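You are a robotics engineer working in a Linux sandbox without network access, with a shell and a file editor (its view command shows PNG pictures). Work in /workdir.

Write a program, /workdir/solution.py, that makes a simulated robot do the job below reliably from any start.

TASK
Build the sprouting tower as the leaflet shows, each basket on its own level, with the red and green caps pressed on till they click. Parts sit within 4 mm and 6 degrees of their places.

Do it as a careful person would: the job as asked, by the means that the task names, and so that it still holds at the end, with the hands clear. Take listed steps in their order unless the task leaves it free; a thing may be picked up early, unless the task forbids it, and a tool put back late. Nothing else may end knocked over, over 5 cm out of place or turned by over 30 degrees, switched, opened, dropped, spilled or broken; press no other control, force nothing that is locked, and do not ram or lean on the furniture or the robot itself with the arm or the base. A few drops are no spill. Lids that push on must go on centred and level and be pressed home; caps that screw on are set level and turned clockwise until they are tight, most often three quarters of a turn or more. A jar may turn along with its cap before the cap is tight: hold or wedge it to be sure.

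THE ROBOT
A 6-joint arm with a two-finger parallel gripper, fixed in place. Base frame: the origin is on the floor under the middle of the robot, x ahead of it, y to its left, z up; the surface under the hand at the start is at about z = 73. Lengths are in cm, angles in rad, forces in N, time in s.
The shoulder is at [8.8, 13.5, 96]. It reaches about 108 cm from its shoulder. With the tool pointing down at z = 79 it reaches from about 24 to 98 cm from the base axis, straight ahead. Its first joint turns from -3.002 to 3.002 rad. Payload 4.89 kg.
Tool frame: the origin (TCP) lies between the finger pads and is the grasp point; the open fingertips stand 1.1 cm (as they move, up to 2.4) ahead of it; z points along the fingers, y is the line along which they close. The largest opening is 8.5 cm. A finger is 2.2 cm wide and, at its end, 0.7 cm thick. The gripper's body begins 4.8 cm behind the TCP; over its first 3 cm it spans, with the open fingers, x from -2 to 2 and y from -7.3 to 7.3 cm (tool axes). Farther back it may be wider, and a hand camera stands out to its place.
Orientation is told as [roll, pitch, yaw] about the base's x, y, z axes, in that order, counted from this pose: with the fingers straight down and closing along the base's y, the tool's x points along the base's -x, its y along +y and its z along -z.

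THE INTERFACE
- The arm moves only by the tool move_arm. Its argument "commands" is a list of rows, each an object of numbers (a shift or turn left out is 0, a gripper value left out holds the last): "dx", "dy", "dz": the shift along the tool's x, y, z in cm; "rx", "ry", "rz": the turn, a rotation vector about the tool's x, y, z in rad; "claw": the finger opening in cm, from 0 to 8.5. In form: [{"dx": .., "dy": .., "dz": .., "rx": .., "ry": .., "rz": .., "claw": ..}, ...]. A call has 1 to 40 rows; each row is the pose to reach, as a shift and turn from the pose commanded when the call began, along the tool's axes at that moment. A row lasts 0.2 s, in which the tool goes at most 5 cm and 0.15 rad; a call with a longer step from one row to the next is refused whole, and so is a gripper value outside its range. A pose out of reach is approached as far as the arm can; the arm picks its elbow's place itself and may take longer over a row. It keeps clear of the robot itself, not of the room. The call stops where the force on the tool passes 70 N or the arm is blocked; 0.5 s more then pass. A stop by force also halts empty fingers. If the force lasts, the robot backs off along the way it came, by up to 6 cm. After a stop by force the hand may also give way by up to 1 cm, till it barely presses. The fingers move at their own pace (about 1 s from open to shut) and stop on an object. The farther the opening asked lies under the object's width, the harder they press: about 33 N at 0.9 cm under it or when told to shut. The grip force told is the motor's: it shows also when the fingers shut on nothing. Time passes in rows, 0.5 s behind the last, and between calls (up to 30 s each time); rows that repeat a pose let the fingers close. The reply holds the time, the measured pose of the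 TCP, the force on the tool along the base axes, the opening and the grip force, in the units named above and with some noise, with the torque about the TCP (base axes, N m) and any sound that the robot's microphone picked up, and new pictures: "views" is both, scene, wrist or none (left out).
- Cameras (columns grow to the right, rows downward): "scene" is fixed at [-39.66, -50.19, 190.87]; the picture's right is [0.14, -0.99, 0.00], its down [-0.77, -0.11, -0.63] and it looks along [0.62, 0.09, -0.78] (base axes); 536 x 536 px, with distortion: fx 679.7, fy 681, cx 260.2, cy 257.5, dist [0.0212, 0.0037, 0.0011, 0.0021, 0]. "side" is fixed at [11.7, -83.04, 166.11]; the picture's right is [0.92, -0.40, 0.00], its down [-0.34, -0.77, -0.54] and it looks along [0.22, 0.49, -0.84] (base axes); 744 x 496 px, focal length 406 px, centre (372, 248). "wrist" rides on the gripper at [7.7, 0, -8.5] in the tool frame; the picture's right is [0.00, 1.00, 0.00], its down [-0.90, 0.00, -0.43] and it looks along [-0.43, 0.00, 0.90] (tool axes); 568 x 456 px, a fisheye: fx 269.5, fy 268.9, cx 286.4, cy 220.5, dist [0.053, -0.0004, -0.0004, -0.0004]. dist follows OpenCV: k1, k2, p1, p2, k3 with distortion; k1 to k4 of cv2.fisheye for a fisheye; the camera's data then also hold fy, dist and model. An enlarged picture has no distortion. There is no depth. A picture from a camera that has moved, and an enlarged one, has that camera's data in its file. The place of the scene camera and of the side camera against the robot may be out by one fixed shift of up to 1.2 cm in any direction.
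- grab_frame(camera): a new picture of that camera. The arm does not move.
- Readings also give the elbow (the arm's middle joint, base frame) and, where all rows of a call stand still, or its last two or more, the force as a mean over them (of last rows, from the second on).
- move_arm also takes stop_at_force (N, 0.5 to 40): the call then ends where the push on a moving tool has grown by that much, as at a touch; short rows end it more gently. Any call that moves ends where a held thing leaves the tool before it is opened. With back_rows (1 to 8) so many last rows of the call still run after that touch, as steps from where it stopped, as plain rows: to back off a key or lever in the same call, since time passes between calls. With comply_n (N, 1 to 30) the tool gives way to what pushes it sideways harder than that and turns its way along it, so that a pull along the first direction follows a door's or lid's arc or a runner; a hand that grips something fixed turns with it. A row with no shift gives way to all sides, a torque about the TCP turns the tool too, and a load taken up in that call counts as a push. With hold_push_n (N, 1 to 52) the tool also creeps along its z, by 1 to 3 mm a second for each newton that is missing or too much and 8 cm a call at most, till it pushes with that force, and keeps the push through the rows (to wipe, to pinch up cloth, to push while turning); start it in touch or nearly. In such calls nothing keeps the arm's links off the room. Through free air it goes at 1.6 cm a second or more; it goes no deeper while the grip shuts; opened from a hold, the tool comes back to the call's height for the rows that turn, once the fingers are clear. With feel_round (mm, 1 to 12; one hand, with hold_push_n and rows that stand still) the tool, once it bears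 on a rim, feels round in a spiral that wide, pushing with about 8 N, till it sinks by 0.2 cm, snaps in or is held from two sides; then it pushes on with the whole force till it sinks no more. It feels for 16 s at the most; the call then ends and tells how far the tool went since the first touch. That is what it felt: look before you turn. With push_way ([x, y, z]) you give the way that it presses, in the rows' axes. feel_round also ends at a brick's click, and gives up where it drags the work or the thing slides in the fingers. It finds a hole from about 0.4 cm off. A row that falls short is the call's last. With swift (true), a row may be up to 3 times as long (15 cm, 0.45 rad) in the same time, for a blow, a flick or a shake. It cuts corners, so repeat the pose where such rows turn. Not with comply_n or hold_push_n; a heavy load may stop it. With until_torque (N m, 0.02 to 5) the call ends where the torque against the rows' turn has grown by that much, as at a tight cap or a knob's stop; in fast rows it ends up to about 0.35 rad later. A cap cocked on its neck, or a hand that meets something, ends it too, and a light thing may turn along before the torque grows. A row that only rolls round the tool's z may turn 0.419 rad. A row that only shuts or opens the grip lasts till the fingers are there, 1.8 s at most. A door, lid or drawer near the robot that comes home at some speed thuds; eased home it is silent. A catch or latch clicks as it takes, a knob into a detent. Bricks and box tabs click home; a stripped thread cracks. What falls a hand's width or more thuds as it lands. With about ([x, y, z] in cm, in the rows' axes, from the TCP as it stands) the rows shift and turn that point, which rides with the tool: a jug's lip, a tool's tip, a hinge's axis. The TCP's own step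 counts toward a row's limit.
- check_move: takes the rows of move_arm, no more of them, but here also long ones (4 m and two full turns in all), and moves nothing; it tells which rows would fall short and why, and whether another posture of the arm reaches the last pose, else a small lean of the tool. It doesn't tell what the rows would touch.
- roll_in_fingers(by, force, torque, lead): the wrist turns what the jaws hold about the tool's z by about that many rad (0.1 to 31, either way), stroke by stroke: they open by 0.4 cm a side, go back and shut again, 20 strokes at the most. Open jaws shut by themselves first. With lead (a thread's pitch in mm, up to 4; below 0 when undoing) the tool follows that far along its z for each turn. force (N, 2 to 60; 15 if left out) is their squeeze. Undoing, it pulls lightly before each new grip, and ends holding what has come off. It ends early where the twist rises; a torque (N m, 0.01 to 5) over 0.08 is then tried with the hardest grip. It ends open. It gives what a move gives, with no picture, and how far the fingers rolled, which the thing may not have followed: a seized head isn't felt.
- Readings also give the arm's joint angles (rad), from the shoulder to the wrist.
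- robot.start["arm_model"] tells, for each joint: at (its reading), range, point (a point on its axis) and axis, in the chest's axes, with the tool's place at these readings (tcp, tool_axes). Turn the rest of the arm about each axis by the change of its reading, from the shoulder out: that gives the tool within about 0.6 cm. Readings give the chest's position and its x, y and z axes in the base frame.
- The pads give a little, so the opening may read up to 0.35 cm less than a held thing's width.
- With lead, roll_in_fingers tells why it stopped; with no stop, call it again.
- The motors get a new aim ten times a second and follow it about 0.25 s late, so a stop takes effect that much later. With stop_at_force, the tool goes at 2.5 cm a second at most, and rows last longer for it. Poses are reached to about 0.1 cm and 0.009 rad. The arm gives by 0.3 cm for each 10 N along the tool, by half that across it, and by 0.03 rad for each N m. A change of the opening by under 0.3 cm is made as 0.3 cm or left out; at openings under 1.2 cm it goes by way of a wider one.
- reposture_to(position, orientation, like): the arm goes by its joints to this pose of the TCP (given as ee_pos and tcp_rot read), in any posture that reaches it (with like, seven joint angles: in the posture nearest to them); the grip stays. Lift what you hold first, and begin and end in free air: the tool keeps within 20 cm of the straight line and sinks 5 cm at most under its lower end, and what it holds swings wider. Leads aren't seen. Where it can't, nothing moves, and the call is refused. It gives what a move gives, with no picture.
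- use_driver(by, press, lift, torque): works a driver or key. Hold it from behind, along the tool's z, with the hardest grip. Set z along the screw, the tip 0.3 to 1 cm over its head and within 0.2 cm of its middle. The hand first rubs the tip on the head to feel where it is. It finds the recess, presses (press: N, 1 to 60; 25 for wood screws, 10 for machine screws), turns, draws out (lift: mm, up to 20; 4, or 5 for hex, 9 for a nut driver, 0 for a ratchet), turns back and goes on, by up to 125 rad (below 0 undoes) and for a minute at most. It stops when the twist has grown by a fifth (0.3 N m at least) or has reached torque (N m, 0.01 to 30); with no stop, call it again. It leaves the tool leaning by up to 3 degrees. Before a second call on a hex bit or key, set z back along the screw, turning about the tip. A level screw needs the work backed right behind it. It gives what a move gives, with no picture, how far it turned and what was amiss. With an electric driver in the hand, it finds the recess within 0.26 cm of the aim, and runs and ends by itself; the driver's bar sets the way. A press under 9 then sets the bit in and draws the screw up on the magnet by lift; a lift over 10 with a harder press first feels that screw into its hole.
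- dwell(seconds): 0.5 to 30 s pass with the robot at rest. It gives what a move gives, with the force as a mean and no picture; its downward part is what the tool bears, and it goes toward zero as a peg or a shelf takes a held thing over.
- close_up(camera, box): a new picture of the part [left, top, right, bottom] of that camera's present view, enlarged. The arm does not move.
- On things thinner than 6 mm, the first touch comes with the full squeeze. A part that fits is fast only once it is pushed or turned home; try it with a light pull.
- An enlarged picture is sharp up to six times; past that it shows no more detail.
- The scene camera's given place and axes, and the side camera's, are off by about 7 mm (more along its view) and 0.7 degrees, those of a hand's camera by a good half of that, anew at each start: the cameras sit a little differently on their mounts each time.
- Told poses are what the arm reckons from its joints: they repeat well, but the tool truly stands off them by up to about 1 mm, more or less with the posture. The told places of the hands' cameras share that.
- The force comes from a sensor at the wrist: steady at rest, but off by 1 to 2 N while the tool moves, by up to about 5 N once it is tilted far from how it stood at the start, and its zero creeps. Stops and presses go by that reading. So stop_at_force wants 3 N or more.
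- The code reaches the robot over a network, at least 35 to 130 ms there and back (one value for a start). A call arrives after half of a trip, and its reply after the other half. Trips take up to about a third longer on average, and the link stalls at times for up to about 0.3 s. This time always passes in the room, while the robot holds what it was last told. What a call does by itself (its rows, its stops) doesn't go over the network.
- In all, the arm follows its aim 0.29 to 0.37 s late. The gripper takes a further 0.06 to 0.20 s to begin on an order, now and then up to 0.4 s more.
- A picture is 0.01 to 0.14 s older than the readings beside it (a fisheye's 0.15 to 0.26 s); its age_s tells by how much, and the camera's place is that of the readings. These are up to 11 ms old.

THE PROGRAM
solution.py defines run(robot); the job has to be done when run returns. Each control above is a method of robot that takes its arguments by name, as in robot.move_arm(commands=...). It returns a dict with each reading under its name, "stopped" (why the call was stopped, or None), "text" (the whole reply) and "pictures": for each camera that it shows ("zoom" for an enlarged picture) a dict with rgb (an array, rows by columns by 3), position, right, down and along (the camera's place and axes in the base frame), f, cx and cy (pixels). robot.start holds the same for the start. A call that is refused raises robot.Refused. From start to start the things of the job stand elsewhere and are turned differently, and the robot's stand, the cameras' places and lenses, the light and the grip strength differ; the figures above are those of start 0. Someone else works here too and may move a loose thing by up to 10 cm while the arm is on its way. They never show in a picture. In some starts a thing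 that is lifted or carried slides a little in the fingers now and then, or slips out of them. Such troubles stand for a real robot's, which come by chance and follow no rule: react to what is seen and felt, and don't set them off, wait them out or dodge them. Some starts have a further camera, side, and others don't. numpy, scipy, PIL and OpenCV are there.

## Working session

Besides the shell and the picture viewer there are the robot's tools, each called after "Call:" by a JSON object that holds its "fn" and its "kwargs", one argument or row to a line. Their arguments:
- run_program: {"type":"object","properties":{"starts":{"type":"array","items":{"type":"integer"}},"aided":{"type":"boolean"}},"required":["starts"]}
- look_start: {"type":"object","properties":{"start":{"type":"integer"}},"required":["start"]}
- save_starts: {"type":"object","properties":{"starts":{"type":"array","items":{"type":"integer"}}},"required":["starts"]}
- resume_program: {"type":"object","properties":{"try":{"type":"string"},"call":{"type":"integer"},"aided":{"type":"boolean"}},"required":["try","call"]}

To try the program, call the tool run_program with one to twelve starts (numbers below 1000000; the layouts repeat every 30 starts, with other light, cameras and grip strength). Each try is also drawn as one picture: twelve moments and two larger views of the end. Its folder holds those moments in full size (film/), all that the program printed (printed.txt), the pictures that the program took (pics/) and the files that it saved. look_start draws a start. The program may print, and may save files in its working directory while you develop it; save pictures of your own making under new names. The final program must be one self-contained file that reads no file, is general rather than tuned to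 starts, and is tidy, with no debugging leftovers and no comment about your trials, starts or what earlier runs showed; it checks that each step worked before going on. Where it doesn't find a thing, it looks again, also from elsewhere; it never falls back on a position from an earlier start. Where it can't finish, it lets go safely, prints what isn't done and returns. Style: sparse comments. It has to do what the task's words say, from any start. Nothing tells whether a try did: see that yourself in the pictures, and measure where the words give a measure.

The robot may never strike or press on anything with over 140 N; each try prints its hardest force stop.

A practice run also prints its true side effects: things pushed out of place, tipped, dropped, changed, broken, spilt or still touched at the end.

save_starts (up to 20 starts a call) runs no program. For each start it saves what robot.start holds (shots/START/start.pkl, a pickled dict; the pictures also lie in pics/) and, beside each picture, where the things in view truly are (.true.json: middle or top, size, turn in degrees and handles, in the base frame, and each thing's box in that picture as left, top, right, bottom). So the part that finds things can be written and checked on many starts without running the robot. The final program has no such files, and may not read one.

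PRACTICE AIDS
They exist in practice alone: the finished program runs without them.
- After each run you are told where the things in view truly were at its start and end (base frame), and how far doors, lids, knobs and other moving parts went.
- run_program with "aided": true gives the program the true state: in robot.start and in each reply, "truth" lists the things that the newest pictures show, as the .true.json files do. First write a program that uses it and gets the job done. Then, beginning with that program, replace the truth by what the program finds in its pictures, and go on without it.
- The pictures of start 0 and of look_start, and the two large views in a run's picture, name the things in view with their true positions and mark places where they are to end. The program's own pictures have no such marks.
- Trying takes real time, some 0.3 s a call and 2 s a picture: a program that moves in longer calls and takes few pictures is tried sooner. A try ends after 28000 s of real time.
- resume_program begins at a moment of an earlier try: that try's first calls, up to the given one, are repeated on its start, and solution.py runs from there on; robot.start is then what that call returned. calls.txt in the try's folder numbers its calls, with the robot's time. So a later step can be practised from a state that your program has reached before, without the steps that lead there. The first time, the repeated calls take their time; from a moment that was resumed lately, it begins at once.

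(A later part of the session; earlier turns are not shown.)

```bash
cd /workdir; cat src/a_geom.py src/b_parts.py src/c_vision.py
```

```text
"""Builds the sprouting tower. Lengths are in cm, angles in rad, forces in N."""
import copy
import functools
import itertools
import re

import cv2
import numpy as np
from scipy.optimize import least_squares
from scipy.spatial.transform import Rotation

UP = np.array([0.0, 0.0, 1.0])
DOWN = np.diag([-1.0, 1.0, -1.0])
LYING = np.pi / 2


# ---------------------------------------------------------------- poses

def turn(vector):
    return Rotation.from_rotvec(vector).as_matrix()


def turn_of(matrix):
    return Rotation.from_matrix(matrix).as_rotvec()


def unit(v):
    v = np.asarray(v, float)
    return v / np.maximum(np.linalg.norm(v, axis=-1, keepdims=True), 1e-9)


def wrap(angle, period=2 * np.pi):
    return (angle + period / 2) % period - period / 2


def heading(angle):
    return np.array([np.cos(angle), np.sin(angle), 0.0])


def bearing(v):
    return float(np.arctan2(v[1], v[0]))


def apart(a, b):
    """The level distance between points."""
    return np.linalg.norm(np.asarray(a)[..., :2] - np.asarray(b)[..., :2], axis=-1)


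def swing(a, b):
    """The shortest turn that takes direction a to direction b."""
    axis = np.cross(a, b)
    return turn(unit(axis) * np.arctan2(np.linalg.norm(axis), np.dot(a, b)))


def hand_axes(yaw, tilt=0.0):
    """Tool axes; a tilt above 0 points the fingers along the yaw and lowers the camera."""
    return turn(UP * yaw) @ turn([0, -tilt, 0]) @ DOWN


class Pose:
    def __init__(self, p=(0, 0, 0), R=None):
        self.p = np.array(p, float)
        self.R = np.eye(3) if R is None else R

    def __matmul__(self, other):
        return Pose(self.p + self.R @ other.p, self.R @ other.R)

    def __call__(self, points):
        return np.asarray(points, float) @ self.R.T + self.p

    def local(self, points):
        return (np.asarray(points, float) - self.p) @ self.R

    def inverse(self):
        return Pose(-self.R.T @ self.p, self.R.T)

    def shifted(self, by):
        return Pose(self.p + by, self.R)

    def raised(self, by):
        return Pose(self.p + UP * by, self.R)

    def nudge(self, twist):
        """Shifts and turns this pose along its own axes."""
        self.p, self.R = self(twist[:3]), self.R @ turn(twist[3:])

    def angle_to(self, other):
        return float(np.linalg.norm(turn_of(self.R.T @ other.R)))

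    def near(self, other, distance, angle):
        return np.linalg.norm(self.p - other.p) < distance and self.angle_to(other) < angle

    @property
    def axis(self):
        return self.R[:, 2]

    @property
    def lean(self):
        return float(np.arccos(np.clip(self.R[2, 2], -1, 1)))

    @property
    def yaw(self):
        return bearing(self.R[:, 0])


def upright(x, y, z, yaw=0.0):
    return Pose((x, y, z), turn(UP * yaw))


# ---------------------------------------------------------------- the kit

TABLE = 73.0
TRAY_FLOOR = TABLE + 0.5
TRAY_RIM = TABLE + 0.9
TRAY_SIZE = np.array([35.2, 32.4])
TALLEST_PART = TABLE + 12
LEAFLET_TOP = TABLE + 26
POST_CIRCLE = 7.1
CORNERS = [POST_CIRCLE * heading(k * 2 * np.pi / 3) for k in range(3)]
BASE_TOP, BASE_WELL = 3.2, 1.4
DISH_FLOOR, DISH_WALL, SIPHON_TOP = 0.4, 5.42, 1.85
EAR_TOP, EAR_WIDTH = 1.0, 2.4
PEG = 2.4


class Kind:
    """A part as turned profiles (x, y, [(radius, height), ...]) over its foot.

    width is what the fingers close on, nip the height of their tips, folds its symmetry (0 if round),
    slack the leans from which it drops on to its foot, and veils hide edges but have none themselves.
    """

    def __init__(self, name, colour, lathes, width=0.0, nip=0.0, folds=0, slack=(0.05, 0.45, 0.65), veils=()):
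        self.name, self.colour, self.width, self.nip, self.folds, self.slack = name, colour, width, nip, folds, slack
        self.lathes = [(x, y, np.array(profile, float)) for x, y, profile in lathes]
        self.faces = np.array([(x, y, *a, *b) for x, y, profile in [*lathes, *veils]
                               for a, b in zip(profile, profile[1:])], float)
        self.height = self.faces[:, 5].max()
        self.radius = self.lathes[0][2][:, 0].max()
        self.slender = self.radius < 1.5
        rings = [(x, y, z0 + (z1 - z0) * s, r0 + (r1 - r0) * s) for x, y, r0, z0, r1, z1 in self.faces
                 for s in np.linspace(0, 1, int(abs(z1 - z0)) + 2) if z1 > z0]
        self.rings = np.unique(np.round(rings, 3), axis=0)
        self.skin = np.array([(x, y, z) + r * heading(a) for x, y, z, r in self.rings
                              for a in np.linspace(0, 2 * np.pi, int(6 + 3 * r), endpoint=False)])
        self.extent = np.linalg.norm(self.skin - UP * self.height / 2, axis=1).max()

    def leans(self, odd):
        """The leans that such a part has when it lands on level ground, or else the odd ones."""
        if not odd:
            return [0, LYING] if self.slender else [0]
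        if self.folds:
            return [0.2, 0.45, np.pi]
        return np.arange(1, 11) * np.pi / 11 if self.extent > 2 else [0.8]


def post_kind(name, colour, length):
    top = length + PEG
    profile = [(0, 0), (0.9, 0), (0.9, length), (0.4, length), (0.4, top - 0.13), (0.28, top), (0, top)]
    return Kind(name, colour, [(0, 0, profile)], width=1.8, nip=length - 3.2, slack=(0.03,))


def cap_kind(colour, r):
    profile = [(0, 0), (r, 0), (r, 2.1), (r - 0.31, 2.4), (0, 2.4)]
    return Kind(colour + " cap", colour, [(0, 0, profile)], width=2 * r, nip=0.9, slack=(0.03, 0.13))


def basket_kind(colour, growth):
    bowl = [(1.16, 0), (4.15, 0), (4.41, 0.2), (4.41, 1.78), (4.14, 1.78), (4.14, 0.5), (1.5, 0.5),
            (1.5, 5.6), (1.16, 5.6), (1.16, 0)]
    sprouts = [(4.1, 0.5), (4.1, growth), (1.5, growth)]
    return Kind(colour + " basket", colour, [(0, 0, bowl)], width=3.0, nip=4.0, veils=[(0, 0, sprouts)])


BASE = Kind("base", "clay", [
    (0, 0, [(0, 0), (8.4, 0), (8.8, 0.55), (8.79, BASE_TOP), (5.43, BASE_TOP), (5.25, 2.98),
            (5.25, BASE_WELL), (0.88, BASE_WELL), (0.88, 3.23), (0.65, 3.5), (0, 3.5)])])
PIN = Kind("pin", "white", [(0, 0, [(0, 0), (0.4, 0), (0.4, 1.38), (0.29, 1.5), (0, 1.5)])])
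DISH = Kind("dish", "white", [
    (0, 0, [(0, 0), (5.55, 0), (5.61, 0.05), (5.61, 2.2), (5.38, 2.2), (5.24, 2.06), (5.24, DISH_FLOOR),
            (0.49, DISH_FLOOR), (0.49, 1.71), (0.36, SIPHON_TOP), (0, SIPHON_TOP)]),
    *[(x, y, [(0.47, 0.02), (1.2, 0.02), (1.2, EAR_TOP), (0.47, EAR_TOP), (0.47, 0.02)])
      for x, y, _ in CORNERS]], width=0.38, nip=0.75, folds=3, slack=(0.05, 0.45, 1.25),
    veils=[(0.82 * x, 0.82 * y, [(0, -0.01), (0.75, -0.01), (0.75, 1.01), (0, 1.01)]) for x, y, _ in CORNERS])
DOME = Kind("dome", "clear", [
    (0, 0, [(0, 0), (5.11, 0), (5.11, 4.9), (4.83, 5.265), (4.545, 5.63), (3.98, 6.36), (0.93, 6.45),
            (1.2, 7.96), (0.86, 8.4), (0, 8.4)])], width=2.4, nip=6.85)
LONG_POST = post_kind("long post", "white", 8.8)
SHORT_POST = post_kind("short post", "grey", 6.6)
RED_CAP = cap_kind("red", 0.9)
GREEN_CAP = cap_kind("green", 1.0)
GREEN_BASKET = basket_kind("green", 3.7)
PURPLE_BASKET = basket_kind("purple", 2.7)
YELLOW_BASKET = basket_kind("yellow", 1.1)
KIT = {GREEN_BASKET: 1, PURPLE_BASKET: 1, YELLOW_BASKET: 1, DISH: 2, DOME: 1,
       RED_CAP: 2, GREEN_CAP: 3, LONG_POST: 3, SHORT_POST: 3}
CAPS, POSTS = (RED_CAP, GREEN_CAP), (LONG_POST, SHORT_POST)


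class Part:
    def __init__(self, kind, pose):
        self.kind, self.pose = kind, pose

    @property
    def middle(self):
        return self.pose(UP * self.kind.height / 2)

    @property
    def skin(self):
        return self.pose(self.kind.skin)

    @property
    def lowest(self):
        """The middle of where the part would touch a level floor."""
        rings, down = self.kind.rings, unit(self.pose.axis * self.pose.axis[2] - UP) * (np.sin(self.pose.lean) > 0.02)
        points = self.pose(rings[:, :3]) + rings[:, 3:] * down
        return points[points[:, 2] < points[:, 2].min() + 0.05].mean(0)

    def copy(self):
        return Part(self.kind, self.pose)

    def columns(self):
        """Upright tubes (x, y, top, outer radius, inner radius) that cover the part."""
        if self.pose.lean < 0.1:
            x, y, r0, z0, r1, z1 = self.kind.faces.T
            return np.column_stack([self.pose(np.column_stack([x, y, np.maximum(z0, z1)])),
                                    np.maximum(r0, r1), np.minimum(r0, r1)])
        radii = self.kind.rings[:, 3]
        tops = self.pose(self.kind.rings[:, :3]) + np.outer(radii * np.sin(self.pose.lean), UP)
        return np.column_stack([tops, radii, 0 * radii])


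# ---------------------------------------------------------------- the hand

def fingertip(opening):
    """How far the fingertips stand ahead of the TCP."""
    return float(np.sqrt(5.75 ** 2 - (opening / 2 - 0.57) ** 2) - 3.3)


def finger_boxes(opening):
    """Boxes (low corner, high corner) round the fingers and their links, in the tool frame."""
    tip, y = fingertip(opening), opening / 2
    side = [(1.1, y, y + 0.75, tip - 3.75, tip), (0.8, y + 0.75, y + 1.4, tip - 3.75, tip - 0.9)]
    knuckle, elbow, heel = (y + 0.75, tip - 4.45), (y + 2.55, tip - 5.1), (5.5 + 0.16 * y, -6.4 - 0.55 * y)
    for half, a, b in ((1.35, knuckle, elbow), (1.95, knuckle, (1.3, -7.7)), (1.35, elbow, heel)):
        side += [(half, u - 0.62, u + 0.62, v - 0.62, v + 0.62) for u, v in np.linspace(a, b, 4)]
    boxes = [((-x, low, back), (x, high, front)) for x, y0, y1, back, front in side
             for low, high in ((y0, y1), (-y1, -y0))]
    return np.array(boxes + [((-3.3, -3.9, -14.0), (3.3, 3.9, -6.2))])


@functools.lru_cache(None)
def hand_balls(opening):
    """Balls (x, y, z, radius) that outline the hand with its camera, in the tool frame."""
    balls = []
    for low, high in finger_boxes(opening)[:-1]:
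        if high[2] > 0:
            depths = np.linspace(low[2], high[2], 5)
            balls += [(x, y, z, 0) for x in np.linspace(low[0], high[0], 4) for y in (low[1], high[1]) for z in depths]
        else:
            balls += [(x, *(low + high)[1:] / 2, 0.8) for x in np.linspace(low[0] + 0.5, high[0] - 0.5, 3)]
    balls += [(x, y, -7.8, 1.8) for x in (-2, 2) for y in (-2.5, 0, 2.5)]
    balls += [(0, 0, z, 4.5) for z in (-11, -14, -17, -20)]
    balls += [(8.3, 0, -9.6, 2.5), (6.3, 0, -11.2, 1.8), (4.5, 0, -12.3, 1.8)]
    return np.array(balls)


# ---------------------------------------------------------------- vision

# Hue (degrees), its tolerance and the limits of saturation in the plane of log(red / green)
# and log(blue / green), then the least brightness.
COLOURS = {
    "white": (0, 999, -1, 0.18, 45),
    "grey": (0, 999, -1, 0.26, 30),
    "clear": (0, 999, -1, 0.33, 45),
    "clay": (-26, 17, 0.26, 0.95, 40),
    "red": (0, 16, 0.55, 9, 40),
    "green": (-126, 24, 0.38, 9, 20),
    "purple": (58, 26, 0.32, 9, 20),
    "yellow": (-81, 16, 0.52, 9, 40),
    "blue": (135, 32, 0.12, 0.8, 15),
    "wood": (-52, 17, 0.24, 0.8, 30),
}
BINS = 8
STRIDE = 4
CLOSE = 16


def disc(radius):
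    return cv2.getStructuringElement(cv2.MORPH_ELLIPSE, (2 * int(radius) + 1,) * 2)


def packed(share):
    """A map of shares from 0 to 1 as bytes."""
    return np.uint8(255 * np.clip(share, 0, 1) + 0.5)


class View:
    """A picture of the hand camera, with the hand's pose and opening at that time."""

    def __init__(self, picture, mount, hand, opening):
        u, _, vt = np.linalg.svd(np.column_stack([picture[k] for k in ("right", "down", "along")]))
        self.told = Pose(picture["position"], u @ vt)
        self.mount, self.hand, self.opening, self.load = mount, hand, opening, None
        self.focal = np.array([picture["f"], picture.get("fy", picture["f"])])
        self.centre = np.array([picture["cx"], picture["cy"]]) - 0.5
        self.fisheye = np.asarray(picture["dist"]) if picture.get("model") == "fisheye" else None
        self.image = cv2.GaussianBlur(picture["rgb"].astype(np.float32), (0, 0), 0.7)
        self.size = np.array(self.image.shape[1::-1])
        self.maps = {}

    @property
    def pose(self):
        return self.told @ self.mount

    def bend(self, angle):
        return 1 + sum(k * angle ** (2 * i + 2) for i, k in enumerate(self.fisheye))

    def pixels(self, points):
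        q = self.pose.local(points)
        if self.fisheye is None:
            flat = q[..., :2] / np.maximum(q[..., 2:], 0.01)
        else:
            r = np.hypot(q[..., :1], q[..., 1:2]) + 1e-9
            angle = np.minimum(np.arctan2(r, q[..., 2:]), 1.5)
            flat = q[..., :2] * (angle * self.bend(angle) / r)
        return flat * self.focal + self.centre

    def rays(self, pixels):
        flat = (pixels - self.centre) / self.focal
        if self.fisheye is None:
            return unit(np.concatenate([flat, np.ones_like(flat[..., :1])], -1)) @ self.pose.R.T
        angle = bent = np.linalg.norm(flat, axis=-1, keepdims=True)
        for _ in range(6):
            angle = bent / self.bend(angle)
        return np.concatenate([unit(flat) * np.sin(angle), np.cos(angle)], -1) @ self.pose.R.T

    def scale(self, point):
        """Pixels for each cm at that point."""
        return self.focal[0] / np.linalg.norm(point - self.pose.p)

    def read(self, layer, pixels, *front):
        u, v = np.moveaxis(np.clip(np.rint(pixels), 0, self.size - 1).astype(int), -1, 0)
        return layer[(*front, v, u)]

    def share(self, layer, pixels, *front):
        return self.read(layer, pixels, *front) / np.float32(255)

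    def sees(self, points, pixels):
        """Which points lie in the picture and not behind the hand or its load."""
        if "free" not in self.maps:
            grid = np.stack(np.meshgrid(*[np.arange(0, n, STRIDE) + STRIDE / 2 - 0.5 for n in self.size]), -1)
            rays = self.rays(grid)
            free = hand_depth(self.hand.local(self.pose.p), rays @ self.hand.R, self.opening)
            free[rays @ self.pose.axis < np.cos(1.02)] = 0
            if self.load:
                free[hides(self.load, self.pose.p + 40 * rays.reshape(-1, 3), self.pose.p).reshape(free.shape)] = 0
            free = cv2.erode(free.astype(np.float32), np.ones((3, 3)))
            free = np.kron(free, np.ones((STRIDE, STRIDE), np.float32))[:self.size[1], :self.size[0]]
            free[:4] = free[-4:] = free[:, :4] = free[:, -4:] = 0
            self.maps["free"] = free
        return np.linalg.norm(points - self.pose.p, axis=-1) < self.read(self.maps["free"], pixels)

    def colour(self, name):
        """How well each pixel has that colour."""
        if name not in self.maps:
            r, g, b = np.moveaxis(np.log(self.image + 6), -1, 0)
            hue, tolerance, palest, deepest, darkest = COLOURS[name]
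            depth = np.hypot(r - g, b - g)
            sideways = np.radians(tolerance) - np.abs(wrap(np.arctan2(b - g, r - g) - np.radians(hue)))
            inside = np.minimum.reduce([sideways * (depth + 0.1), depth - palest, deepest - depth])
            self.maps[name] = packed((0.5 + inside / 0.08) * (self.image.max(-1) > darkest))
< truncated lines 373-422 >
... hides from the eye."""
    x, y, r0, z0, r1, z1 = part.kind.faces.T
    start = part.pose.local(points)
    dx, dy, dz = (part.pose.local(eye) - start).T[..., None]
    ox, oy, oz = start[:, :1] - x, start[:, 1:2] - y, start[:, 2:] - z0
    rise = z1 - z0
    flat = np.abs(rise) < 1e-6
    slope = (r1 - r0) / np.where(flat, 1, rise)
    with np.errstate(all="ignore"):
        t = -oz / dz
        r = np.hypot(ox + t * dx, oy + t * dy)
        hit = flat & (t > 0) & (t < 1) & ((r - r0) * (r - r1) < 0)
        r = r0 + slope * oz
        a, b = dx * dx + dy * dy - (slope * dz) ** 2, ox * dx + oy * dy - r * slope * dz
        root = np.sqrt(b * b - a * (ox * ox + oy * oy - r * r))
        for t in ((-b - root) / a, (-b + root) / a):
            z = oz + t * dz
            hit |= ~flat & (t > 0) & (t < 1) & (z * (z - rise) < 0)
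    return hit.any(1)


def in_line(part, other, eye):
    """Whether the two parts may overlap as seen from the eye."""
    rays = np.array([part.middle, other.middle]) - eye
    spans = np.arcsin(np.minimum(np.array([part.kind.extent, other.kind.extent]) / np.linalg.norm(rays, axis=1), 1))
    return np.prod(unit(rays), axis=0).sum() > np.cos(spans.sum())


def lathe_edges(profile, eye, step):
    """Rows (point, tangent, outward, is outline) on the edges of a turned profile seen from the eye."""
    run = np.diff(profile, axis=0)
    normal = unit(run[:, ::-1] * (1, -1))
    far, towards = max(np.hypot(*eye[:2]), 1e-6), bearing(eye)
    rows = []

    def add(r, z, angle, out, along, outline):
        c, s, one = np.cos(angle), np.sin(angle), np.ones_like(angle)
        tangent = (-s, c, 0 * c) if along is None else (along[0] * c, along[0] * s, along[1] * one)
        rows.append(np.column_stack([r * c, r * s, z * one, *tangent, out[0] * c, out[0] * s, out[1] * one,
                                     outline * one]))

    for j, (r, z) in enumerate(profile[:-1]):
        if j and run[j - 1] @ normal[j] > 0.01:
            angle = np.linspace(0, 2 * np.pi, int(np.clip(2 * np.pi * r / step, 20, 90)), endpoint=False)
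            a, b = ((far * np.cos(angle - towards) - r) * n[0] + (eye[2] - z) * n[1] > 0 for n in normal[j - 1:j + 1])
            keep = (a != b) | (a & b & (normal[j - 1] @ normal[j] < 0.2))
            add(r, z, angle[keep], unit(normal[j - 1] + normal[j]), None, (a != b)[keep])
        count = min(int(np.hypot(*run[j]) / step), 30)
        if normal[j, 0] > 0.3 and count:
            cosine = (r + run[j, 0] / run[j, 1] * (eye[2] - z)) / far
            s = (np.arange(count) + 0.5) / count
            for sign in (-1, 1) if abs(cosine) < 1 else ():
                add(r + s * run[j, 0], z + s * run[j, 1], np.full(count, towards + sign * np.arccos(cosine)),
                    normal[j], unit(run[j]), 1)
    return np.vstack(rows)


def visible_edges(part, view, others=(), spacing=4.0):
    """Points on the part's unhidden edges, their outward normals in the picture, and which are outline."""
    eye, step = part.pose.local(view.pose.p), spacing / view.scale(part.middle)
    rows = np.vstack([lathe_edges(profile, eye - (x, y, 0), step) + np.r_[x, y, np.zeros(8)]
                      for x, y, profile in part.kind.lathes])
    points, tangent, outward = part.pose(rows[:, :3]), rows[:, 3:6] @ part.pose.R.T, rows[:, 6:9] @ part.pose.R.T
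    keep = ~hides(part, points + 0.02 * outward, view.pose.p)
    for other in others:
        if other is not part and keep.any() and in_line(part, other, view.pose.p):
            keep[keep] = ~hides(other, (points + 0.02 * outward + 0.06 * unit(view.pose.p - points))[keep], view.pose.p)
    pixels = view.pixels(points)
    normals = unit(view.pixels(points + 0.01 * tangent) - pixels)[:, ::-1] * (1, -1)
    normals *= np.sign(((view.pixels(points + 0.01 * outward) - pixels) * normals).sum(1, keepdims=True) + 1e-12)
    return points[keep], normals[keep], rows[keep, 9] > 0


def evidence(part, view, others, spacing, slack, moved=lambda points: points):
    """Sums over the part's edges of how well the view bears them out, and of how much of them it sees.

    moved may turn the points into a stack of trials; the sums are then given for each trial.
    """
    points, normals, outline = visible_edges(part, view, others, spacing)
    scale, weights = view.scale(part.middle), np.ones(len(points))
    bins = np.rint(np.arctan2(normals[:, 1], normals[:, 0]) * BINS / np.pi).astype(int) % BINS
    if part.kind.slender and scale > CLOSE:
        # Long sides look the same wherever the part slides along them, so the ends count for more.
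        weights = np.sqrt(len(bins) / BINS / np.bincount(bins)[bins])
    else:
        points, normals, bins, weights = points[outline], normals[outline], bins[outline], weights[outline]
    points = moved(points)
    pixels = view.pixels(points)
    seen = view.sees(points, pixels) * weights
    colour = np.max([view.share(view.colour(part.kind.colour), pixels - depth * normals)
                     for depth in (1.8 + 0.6 * slack, 0.2 * scale)], axis=0)
    edge = view.share(view.edges(slack, bool(scale > CLOSE)), pixels, bins)
    return np.array([(edge * (0.35 + 0.65 * colour) * seen).sum(-1), seen.sum(-1)])


def support(group, views, others=()):
    """The share of the parts' edges that the views bear out, from 0 to 1."""
    good, seen = sum(evidence(part, view, [*group, *others], 4.0, 1 + int(view.scale(part.middle) / 50))
                     for part, view in itertools.product(group, views))
    return good / (seen + 6)


def shows_bore(cap, view):
    """Whether the upper end of a standing cap is dark in its middle."""
    top, ring = cap.middle + UP * cap.kind.height / 2, np.array([heading(k * np.pi / 8) for k in range(16)])
    middle, rim = (np.median(view.read(view.image.max(-1), view.pixels(top + radius * ring)))
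                   for radius in (0.17, cap.kind.radius - 0.22))
    return middle < 0.72 * rim


def displace(group, twist, axes):
    """Shifts the parts, and turns them about the first one's middle, along the given axes."""
    R, middle = turn(axes @ twist[3:6]), group[0].middle
    for part in group:
        part.pose = Pose(middle + axes @ twist[:3] - R @ middle, R) @ part.pose


def displacement(part, home, axes):
    """The shift and turn along the axes that take a part from its home to where it is."""
    return np.r_[(part.middle - home.middle) @ axes, turn_of(part.pose.R @ home.pose.R.T) @ axes]


def rummage(group, views, spread, axes, others, rng):
    """Moves the parts as one to the best of many poses within the spread (three shifts, three turns)."""
    spread = np.array(spread, float)
    lever = np.r_[1, 1, 1, np.full(3, max(np.linalg.norm(part.skin - group[0].middle, axis=1).max() for part in group))]
    while (spread * lever).max() * max(view.scale(group[0].middle) for view in views) > 2.5:
        twists = rng.uniform(-1, 1, (min(100 * 2 ** np.count_nonzero(spread), 2000), 6)) * spread
        twists[0] = 0
        turns, middle = Rotation.from_rotvec(twists[:, 3:] @ axes.T).as_matrix(), group[0].middle
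        shifts, sums = (middle + twists[:, :3] @ axes.T)[:, None], 0.0
        for part, view in itertools.product(group, views):
            slack = int(np.clip(0.12 * (spread * lever).max() * view.scale(middle), 1, 9))
            sums = sums + evidence(part, view, [*group, *others], 6.0 + slack, slack,
                                   lambda points: (points - middle) @ turns.transpose(0, 2, 1) + shifts)
        good, seen = sums
        displace(group, twists[np.argmax(good / (seen + 0.5 * seen.max() + 15))], axes)
        spread *= 0.42


def fit(group, views, give, axes=np.eye(3), others=(), home=None, mount=None):
    """Draws the parts as one onto the edges in the views; give is how freely the first may leave its home.

    With a mount, that is fitted as well.
    """
    free_mount = np.repeat([0.5, 0.01], 3) if mount else np.full(6, 1e-6)
    stiffness = 1 / np.r_[np.maximum(give, 1e-6), free_mount, 0.3] ** 2
    total = np.r_[displacement(group[0], home or group[0], axes), np.zeros(7)]
    for span in (6, 4, 3, 2, 2):
        rows, misses, weights = [], [], []
        for part, view in itertools.product(group, views):
            points, normals, outline = visible_edges(part, view, [*group, *others])
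            pixels = view.pixels(points)
            seen = view.sees(points, pixels)
            if not seen.any():
                continue
            points, normals, outline, pixels = points[seen], normals[seen], outline[seen], pixels[seen]
            offset, contrast = view.nearest_edge(pixels, normals, span)
            pull = 100 * np.column_stack([((view.pixels(points + d) - pixels) * normals).sum(1)
                                          for d in np.eye(3) / 100])
            rows.append(np.column_stack([pull @ axes, np.cross(points - group[0].middle, pull) @ axes,
                                         -pull @ view.pose.R, -np.cross(points - view.pose.p, pull) @ view.pose.R,
                                         outline]))
            misses.append(offset - total[12] * outline)
            weights.append(np.clip((contrast - 2.5) / 12, 0, 1) * np.where(outline, 1, 0.4))
        if not rows:
            return
        rows, misses, weights = np.vstack(rows), np.concatenate(misses), np.concatenate(weights)
        step = np.zeros(13)
        for _ in range(4):
            weighted = rows.T * (weights / (1 + ((misses - rows @ step) * 3 / span) ** 2))
            step = np.linalg.solve(weighted @ rows + np.diag(stiffness), weighted @ misses - stiffness * total)
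        total += step
        displace(group, step, axes)
        if mount:
            mount.nudge(step[6:12])


def locate(group, views, spread, axes=np.eye(3), others=(), tries=2, give=None):
    """Fits the parts within the spread of where they are thought to be; returns their support."""
    rng, results, spread = np.random.default_rng(0), [], np.array(spread, float)
    for k in range(tries):
        trial = [part.copy() for part in group]
        if k > 1:
            displace(trial, rng.uniform(-0.7, 0.7, 6) * spread, axes)
        if k:
            rummage(trial, views, spread if k == 1 else spread / 2, axes, others, rng)
        fit(trial, views, spread / 2 if give is None else give, axes, others, group[0])
        score, strain = support(trial, views, others), displacement(trial[0], group[0], axes) / np.maximum(spread, 0.01)
        results.append((score - 0.03 * strain @ strain, score, trial))
    _, score, trial = max(results, key=lambda result: result[0])
    for part, found in zip(group, trial):
        part.pose = found.pose
    return score


def rests(kind, leans):
    """Poses of a part with those leans, its middle over the origin and its lowest point level with it."""
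    poses, spins = [], np.arange(9) * 2 * np.pi / 9 / kind.folds if kind.folds else [0]
    for lean in leans:
        count = 1 + int(2 * np.pi * kind.extent * np.sin(lean) / (0.8 if kind.slender else 1.6))
        for way, spin in itertools.product(np.arange(count) * 2 * np.pi / count, spins):
            part = Part(kind, Pose(R=turn(UP * way) @ turn([0, lean, 0]) @ turn(UP * (spin - way))))
            poses.append(part.pose.shifted(-np.r_[part.middle[:2], part.lowest[2]]))
    return poses


def fits(part, others):
    """Whether there is room for the part among the others."""
    if not others:
        return True
    centres = np.vstack([other.pose(other.kind.rings[:, :3]) for other in others])
    radii = np.concatenate([other.kind.rings[:, 3] for other in others])
    offset = part.pose(part.kind.rings[:, :3])[:, None] - centres
    own = part.kind.rings[:, 3:]
    near = np.hypot(offset[..., 0], offset[..., 1]) < np.maximum(0.7 * (own + radii), np.maximum(own, radii) - 0.1)
    return not (near & (np.abs(offset[..., 2]) < 0.8)).any()


def tinted(kind, views, middles):
    """At which of the points the views show the colour of that kind of part."""
    share, looks = 0.0, 0.01
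    for view in views:
        pixels, size = view.pixels(middles), 1 + int(kind.radius * view.scale(middles.mean(0)))
        seen = view.sees(middles, pixels)
        if (kind.colour, size) not in view.maps:
            view.maps[kind.colour, size] = cv2.blur(view.colour(kind.colour), (size, size))
        share, looks = share + view.share(view.maps[kind.colour, size], pixels) * seen, looks + seen
    return share / looks > 0.3


def hunt(kind, leans, views, spots, others, count=1, relief=None):
    """Likely parts of the kind on the spots, each with its support, the best first.

    With a relief, which tells the height of what is under any point, they may rest on other parts.
    """
    guesses = []
    for pose in rests(kind, leans):
        part, places = Part(kind, pose), spots
        if relief:
            under = part.skin[part.skin[:, 2] < part.middle[2] + 0.1] if pose.lean < 0.1 else part.skin[::2]
            heights = functools.reduce(np.maximum, (relief(spots + point) - point[2] for point in under))
            places = np.column_stack([spots[:, :2], heights])
        places = places[tinted(kind, views, places + part.middle)]
        tiles = np.unique(np.floor(places / 8), axis=0, return_inverse=True)[1].ravel()
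        for here in (places[tiles == tile] for tile in np.unique(tiles)):
            part.pose, shifts = pose.shifted(here.mean(0)), (here - here.mean(0))[:, None]
            good, seen = sum(evidence(part, view, (), 7.0, int(np.clip(0.3 * view.scale(part.middle), 2, 9)),
                                      lambda points: points + shifts) for view in views)
            scores = good / (seen + 25)
            guesses += [(scores[k], pose.shifted(here[k])) for k in np.argsort(-scores)[:40]]
    found, tried = [], []
    rivals = [other for other in others if not relief or (other.kind.slender and kind.slender)]
    for _, pose in sorted(guesses, key=lambda guess: -guess[0])[:3000]:
        part = Part(kind, pose)
        if any(apart(part.middle, middle) < max(1.2, kind.radius / 2) for middle in tried) or not fits(part, rivals):
            continue
        tried.append(part.middle)
        score = settle(part, views, others, abs(np.sin(2 * pose.lean)) > 0.1)
        if fits(part, rivals):
            found.append((score, part))
        if len(tried) > count + 3:
            break
    return sorted(found, key=lambda hit: -hit[0])


def settle(part, views, others, askew):
    """Fits a part that is at rest; only an askew one may lean and rise as well. Returns its support."""
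    kind, lying = part.kind, np.sin(part.pose.lean) > 0.5
    spin, tilt = 0.4 if lying and kind in CAPS else 0.15 if lying or kind.folds else 0, 0.15 * askew
    spread = np.array([0.7, 0.7, 0.2 + 0.4 * askew, tilt * (not lying), tilt, spin])
    give = spread / 2
    give[2] = 0.25 if askew and kind not in CAPS else 0.03
    return locate([part], views, spread, turn(UP * bearing(part.pose.axis)), others, 2 + 2 * askew, give)
```

```bash
cd /workdir; sed -n 95,160p src/c_vision.py; cat src/e_ground.py
```

```text
        return np.linalg.norm(points - self.pose.p, axis=-1) < self.read(self.maps["free"], pixels)

    def colour(self, name):
        """How well each pixel has that colour."""
        if name not in self.maps:
            r, g, b = np.moveaxis(np.log(self.image + 6), -1, 0)
            hue, tolerance, palest, deepest, darkest = COLOURS[name]
            depth = np.hypot(r - g, b - g)
            sideways = np.radians(tolerance) - np.abs(wrap(np.arctan2(b - g, r - g) - np.radians(hue)))
            inside = np.minimum.reduce([sideways * (depth + 0.1), depth - palest, deepest - depth])
            self.maps[name] = packed((0.5 + inside / 0.08) * (self.image.max(-1) > darkest))
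        return self.maps[name]

    def edges(self, slack, close):
        """For each direction, how clear an edge across it lies within so many pixels.

        On a close part, smooth shading is steep enough to pass for an edge, and is taken out.
        """
        if (0, close) not in self.maps:
            gx, gy = (cv2.Sobel(self.image, -1, *d, scale=1 / 8) for d in ((1, 0), (0, 1)))
            xx, xy, yy = (cv2.GaussianBlur((a * b).sum(-1), (0, 0), 0.8) for a, b in ((gx, gx), (gx, gy), (gy, gy)))
            angles = np.arange(BINS, dtype=np.float32) * np.float32(np.pi / BINS)
            power = np.array([np.sqrt(np.abs(c * c * xx + 2 * c * s * xy + s * s * yy))
                              for c, s in zip(np.cos(angles), np.sin(angles))])
            floor = 1.4 * np.roll(power, BINS // 2, axis=0)
            if close:
                floor = np.maximum(floor, [cv2.GaussianBlur(layer, (0, 0), 4) for layer in power])
            self.maps[0, close] = packed((power - floor - 0.7) / 4)
        if (slack, close) not in self.maps:
            self.maps[slack, close] = np.array([cv2.blur(cv2.dilate(layer, disc(slack)), (slack | 1,) * 2)
                                                for layer in self.maps[0, close]])
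        return self.maps[slack, close]

    def nearest_edge(self, pixels, normals, span):
        """The offset along each normal to the likeliest edge, and that edge's contrast."""
        steps = np.arange(-span - 1, span + 1.01, 0.5)
        line = pixels[:, None] + steps[:, None] * normals[:, None]
        side = normals[:, None, ::-1] * (1.2, -1.2)
        profile = sum(cv2.remap(self.image, (line + k * side).astype(np.float32), None, cv2.INTER_LINEAR,
                                borderMode=cv2.BORDER_REPLICATE) for k in (-1, 0, 1)) / 3
        slope = np.linalg.norm(profile[:, 2:] - profile[:, :-2], axis=-1)
        before, here, after, steps = slope[:, :-2], slope[:, 1:-1], slope[:, 2:], steps[2:-2]
        merit = (here > before) * (here >= after) * np.sqrt(here) * np.exp(-(steps / span) ** 2)
        best = np.arange(len(merit)), merit.argmax(1)
        curve = np.minimum(before[best] - 2 * here[best] + after[best], -1e-6)
        offset = steps[best[1]] + np.clip(0.25 * (before[best] - after[best]) / curve, -0.5, 0.5)
        return offset, here[best] * (merit[best] > 0)


def hand_depth(eye, rays, opening):
    """How far rays from the eye run before they meet the hand, all in the tool frame."""
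    depth = np.full(rays.shape[:-1], 1e3)
    for low, high in finger_boxes(opening):
        a, b = (low - eye) / (rays + 1e-9), (high - eye) / (rays + 1e-9)
        enter, leave = np.minimum(a, b).max(-1), np.maximum(a, b).min(-1)
        depth = np.where((enter < leave) & (enter > 0), np.minimum(depth, enter), depth)
    return depth


def hides(part, points, eye):
    """Which points the part hides from the eye."""
    x, y, r0, z0, r1, z1 = part.kind.faces.T
    start = part.pose.local(points)
    dx, dy, dz = (part.pose.local(eye) - start).T[..., None]
    ox, oy, oz = start[:, :1] - x, start[:, 1:2] - y, start[:, 2:] - z0
    rise = z1 - z0
# ---------------------------------------------------------------- the table

def patch(centre, reach, step):
    """A square grid of points on the table round the centre."""
    line = np.arange(-reach, reach + step / 2, step)
    return np.stack(np.broadcast_arrays(centre[0] + line, centre[1] + line[:, None], TABLE), -1)


class Ground:
    """The trays, the bare table and whatever else stands on it, such as the leaflet."""
    STEP, REACH = 0.3, 69.0

    def __init__(self, views, base):
        self.cells = patch(base.pose.p, self.REACH, self.STEP)
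        wood = blue = np.zeros(self.cells.shape[:2], np.float32)
        for view in views:
            pixels = view.pixels(self.cells + 0.6 * UP)
            seen = view.sees(self.cells, pixels)
            wood, blue = (np.maximum(layer, view.share(view.colour(name), pixels) * seen)
                          for layer, name in ((wood, "wood"), (blue, "blue")))
        self.trays = self.find_trays(np.float32(blue - 1.5 * wood + 0.2))
        top = (wood > 0.5) | (self.inset(self.cells) > -1) | (apart(self.cells, base.pose.p) < 13)
        top = cv2.morphologyEx(cv2.medianBlur(np.uint8(top), 9), cv2.MORPH_OPEN, disc(8))
        labels = cv2.connectedComponents(cv2.morphologyEx(top, cv2.MORPH_CLOSE, disc(8)))[1]
        self.top = labels == labels[len(labels) // 2, len(labels) // 2]
        self.columns = np.vstack([self.rims(), self.walls()])

    def find_trays(self, evidence):
        half, hits = len(evidence) // 2, []
        box = tuple(int(n) | 1 for n in TRAY_SIZE / self.STEP)
        for degrees in np.arange(0, 180, 0.75):
            warp = cv2.getRotationMatrix2D((half, half), degrees, 1)
            cover = cv2.blur(cv2.warpAffine(evidence, warp, evidence.shape), box, borderType=cv2.BORDER_CONSTANT)
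            for _ in range(2):
                _, score, _, peak = cv2.minMaxLoc(cover)
                cv2.circle(cover, peak, min(box), -9, -1)
                centre = upright(*self.cells[half, half], np.radians(degrees))
                hits.append((score, centre @ Pose(self.STEP * np.array([peak[0] - half, peak[1] - half, 0]))))
        trays = []
        for score, tray in sorted(hits, key=lambda hit: -hit[0]):
            if score > 0.5 and all(apart(tray.p, other.p) > TRAY_SIZE.min() for other in trays):
                trays.append(tray)
        return trays

    def inset(self, points):
        """How far the points lie inside a tray's outline."""
        depths = [(TRAY_SIZE / 2 - np.abs(tray.local(points)[..., :2])).min(-1) for tray in self.trays]
        return np.max(depths + [np.full(np.shape(points)[:-1], -99.0)], axis=0)

    def height(self, points):
        return np.where(self.inset(points) > 0, TRAY_FLOOR, TABLE)

    def cell(self, points):
        """Rows and columns of the cells under the points."""
        index = np.clip(np.rint((points - self.cells[0, 0]) / self.STEP).astype(int), 0, len(self.cells) - 1)
        return index[..., 1], index[..., 0]

    def on_table(self, points):
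        return self.top[self.cell(points)]

    def relief(self, parts):
        """A function that tells the height of the ground, or of the parts on it, under points."""
        tops = np.float32(self.height(self.cells))
        columns = np.vstack([self.rims()] + [part.columns() for part in parts])
        for column in columns[columns[:, 2].argsort()]:
            (v, u), (outer, inner) = self.cell(column[:3]), column[3:] / self.STEP
            cv2.circle(tops, (int(u), int(v)), round((outer + inner) / 2), column[2], max(int(outer - inner), 1))
        return lambda points: tops[self.cell(points)]

    def spots(self, centre, reach, step=0.5):
        """Points on the table and the trays within that reach of the centre."""
        points = patch(centre, reach, step).reshape(-1, 3)
        points[:, 2] = self.height(points)
        return points[self.on_table(points) & (apart(points, centre) <= reach)]

    def rims(self):
        cells = self.cells.reshape(-1, 3)
        cells = cells[np.abs(self.inset(cells) - 0.4) < self.STEP / 2]
        return np.column_stack([cells[:, :2], np.tile([TRAY_RIM, 0.4, 0], (len(cells), 1))])

    def walls(self):
        """Whatever is not table and lies behind some table counts as an obstacle as tall as the leaflet."""
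        depth = cv2.distanceTransform(np.uint8(~self.top), cv2.DIST_L2, 5)[::6, ::6] * self.STEP
        cells, depth = (layer[(depth > 0.6) & (depth < 8)] for layer in (self.cells[::6, ::6], depth))
        inwards = unit((SHOULDER - cells) * (1, 1, 0))
        behind = np.mean([self.on_table(cells + d * inwards) for d in range(9, 40, 3)], axis=0) > 0.5
        tops = np.minimum(TABLE + 3 + 4 * depth, LEAFLET_TOP)
        return np.column_stack([cells[:, :2], tops, np.tile([1.1, 0], (len(cells), 1))])[behind]


def specks(points):
    """The points as balls of no size."""
    return np.pad(points, ((0, 0), (0, 1)))


def gaps(balls, columns):
    """How far each ball's middle lies beside and above each column that is near."""
    low, high = balls[:, :2].min(0) - 12 - columns[:, 3:4], balls[:, :2].max(0) + 12 + columns[:, 3:4]
    x, y, top, outer, inner = columns[((columns[:, :2] > low) & (columns[:, :2] < high)).all(1)].T
    far = np.hypot(balls[:, :1] - x, balls[:, 1:2] - y)
    return np.maximum(far - outer, inner - far), balls[:, 2:3] - top


def clearance(balls, columns):
    beside, above = gaps(balls, columns)
    distance = np.where((beside > 0) & (above > 0), np.hypot(beside, above), np.maximum(beside, above))
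    return float((distance - balls[:, 3:]).min(initial=9.0))


def headroom(balls, columns, aside, over):
    """How far the balls must rise to be so much over every column that they pass so near."""
    beside, above = gaps(balls, columns)
    return float(np.where(beside - balls[:, 3:] < aside, balls[:, 3:] + over - above, 0).max(initial=0.0))
```

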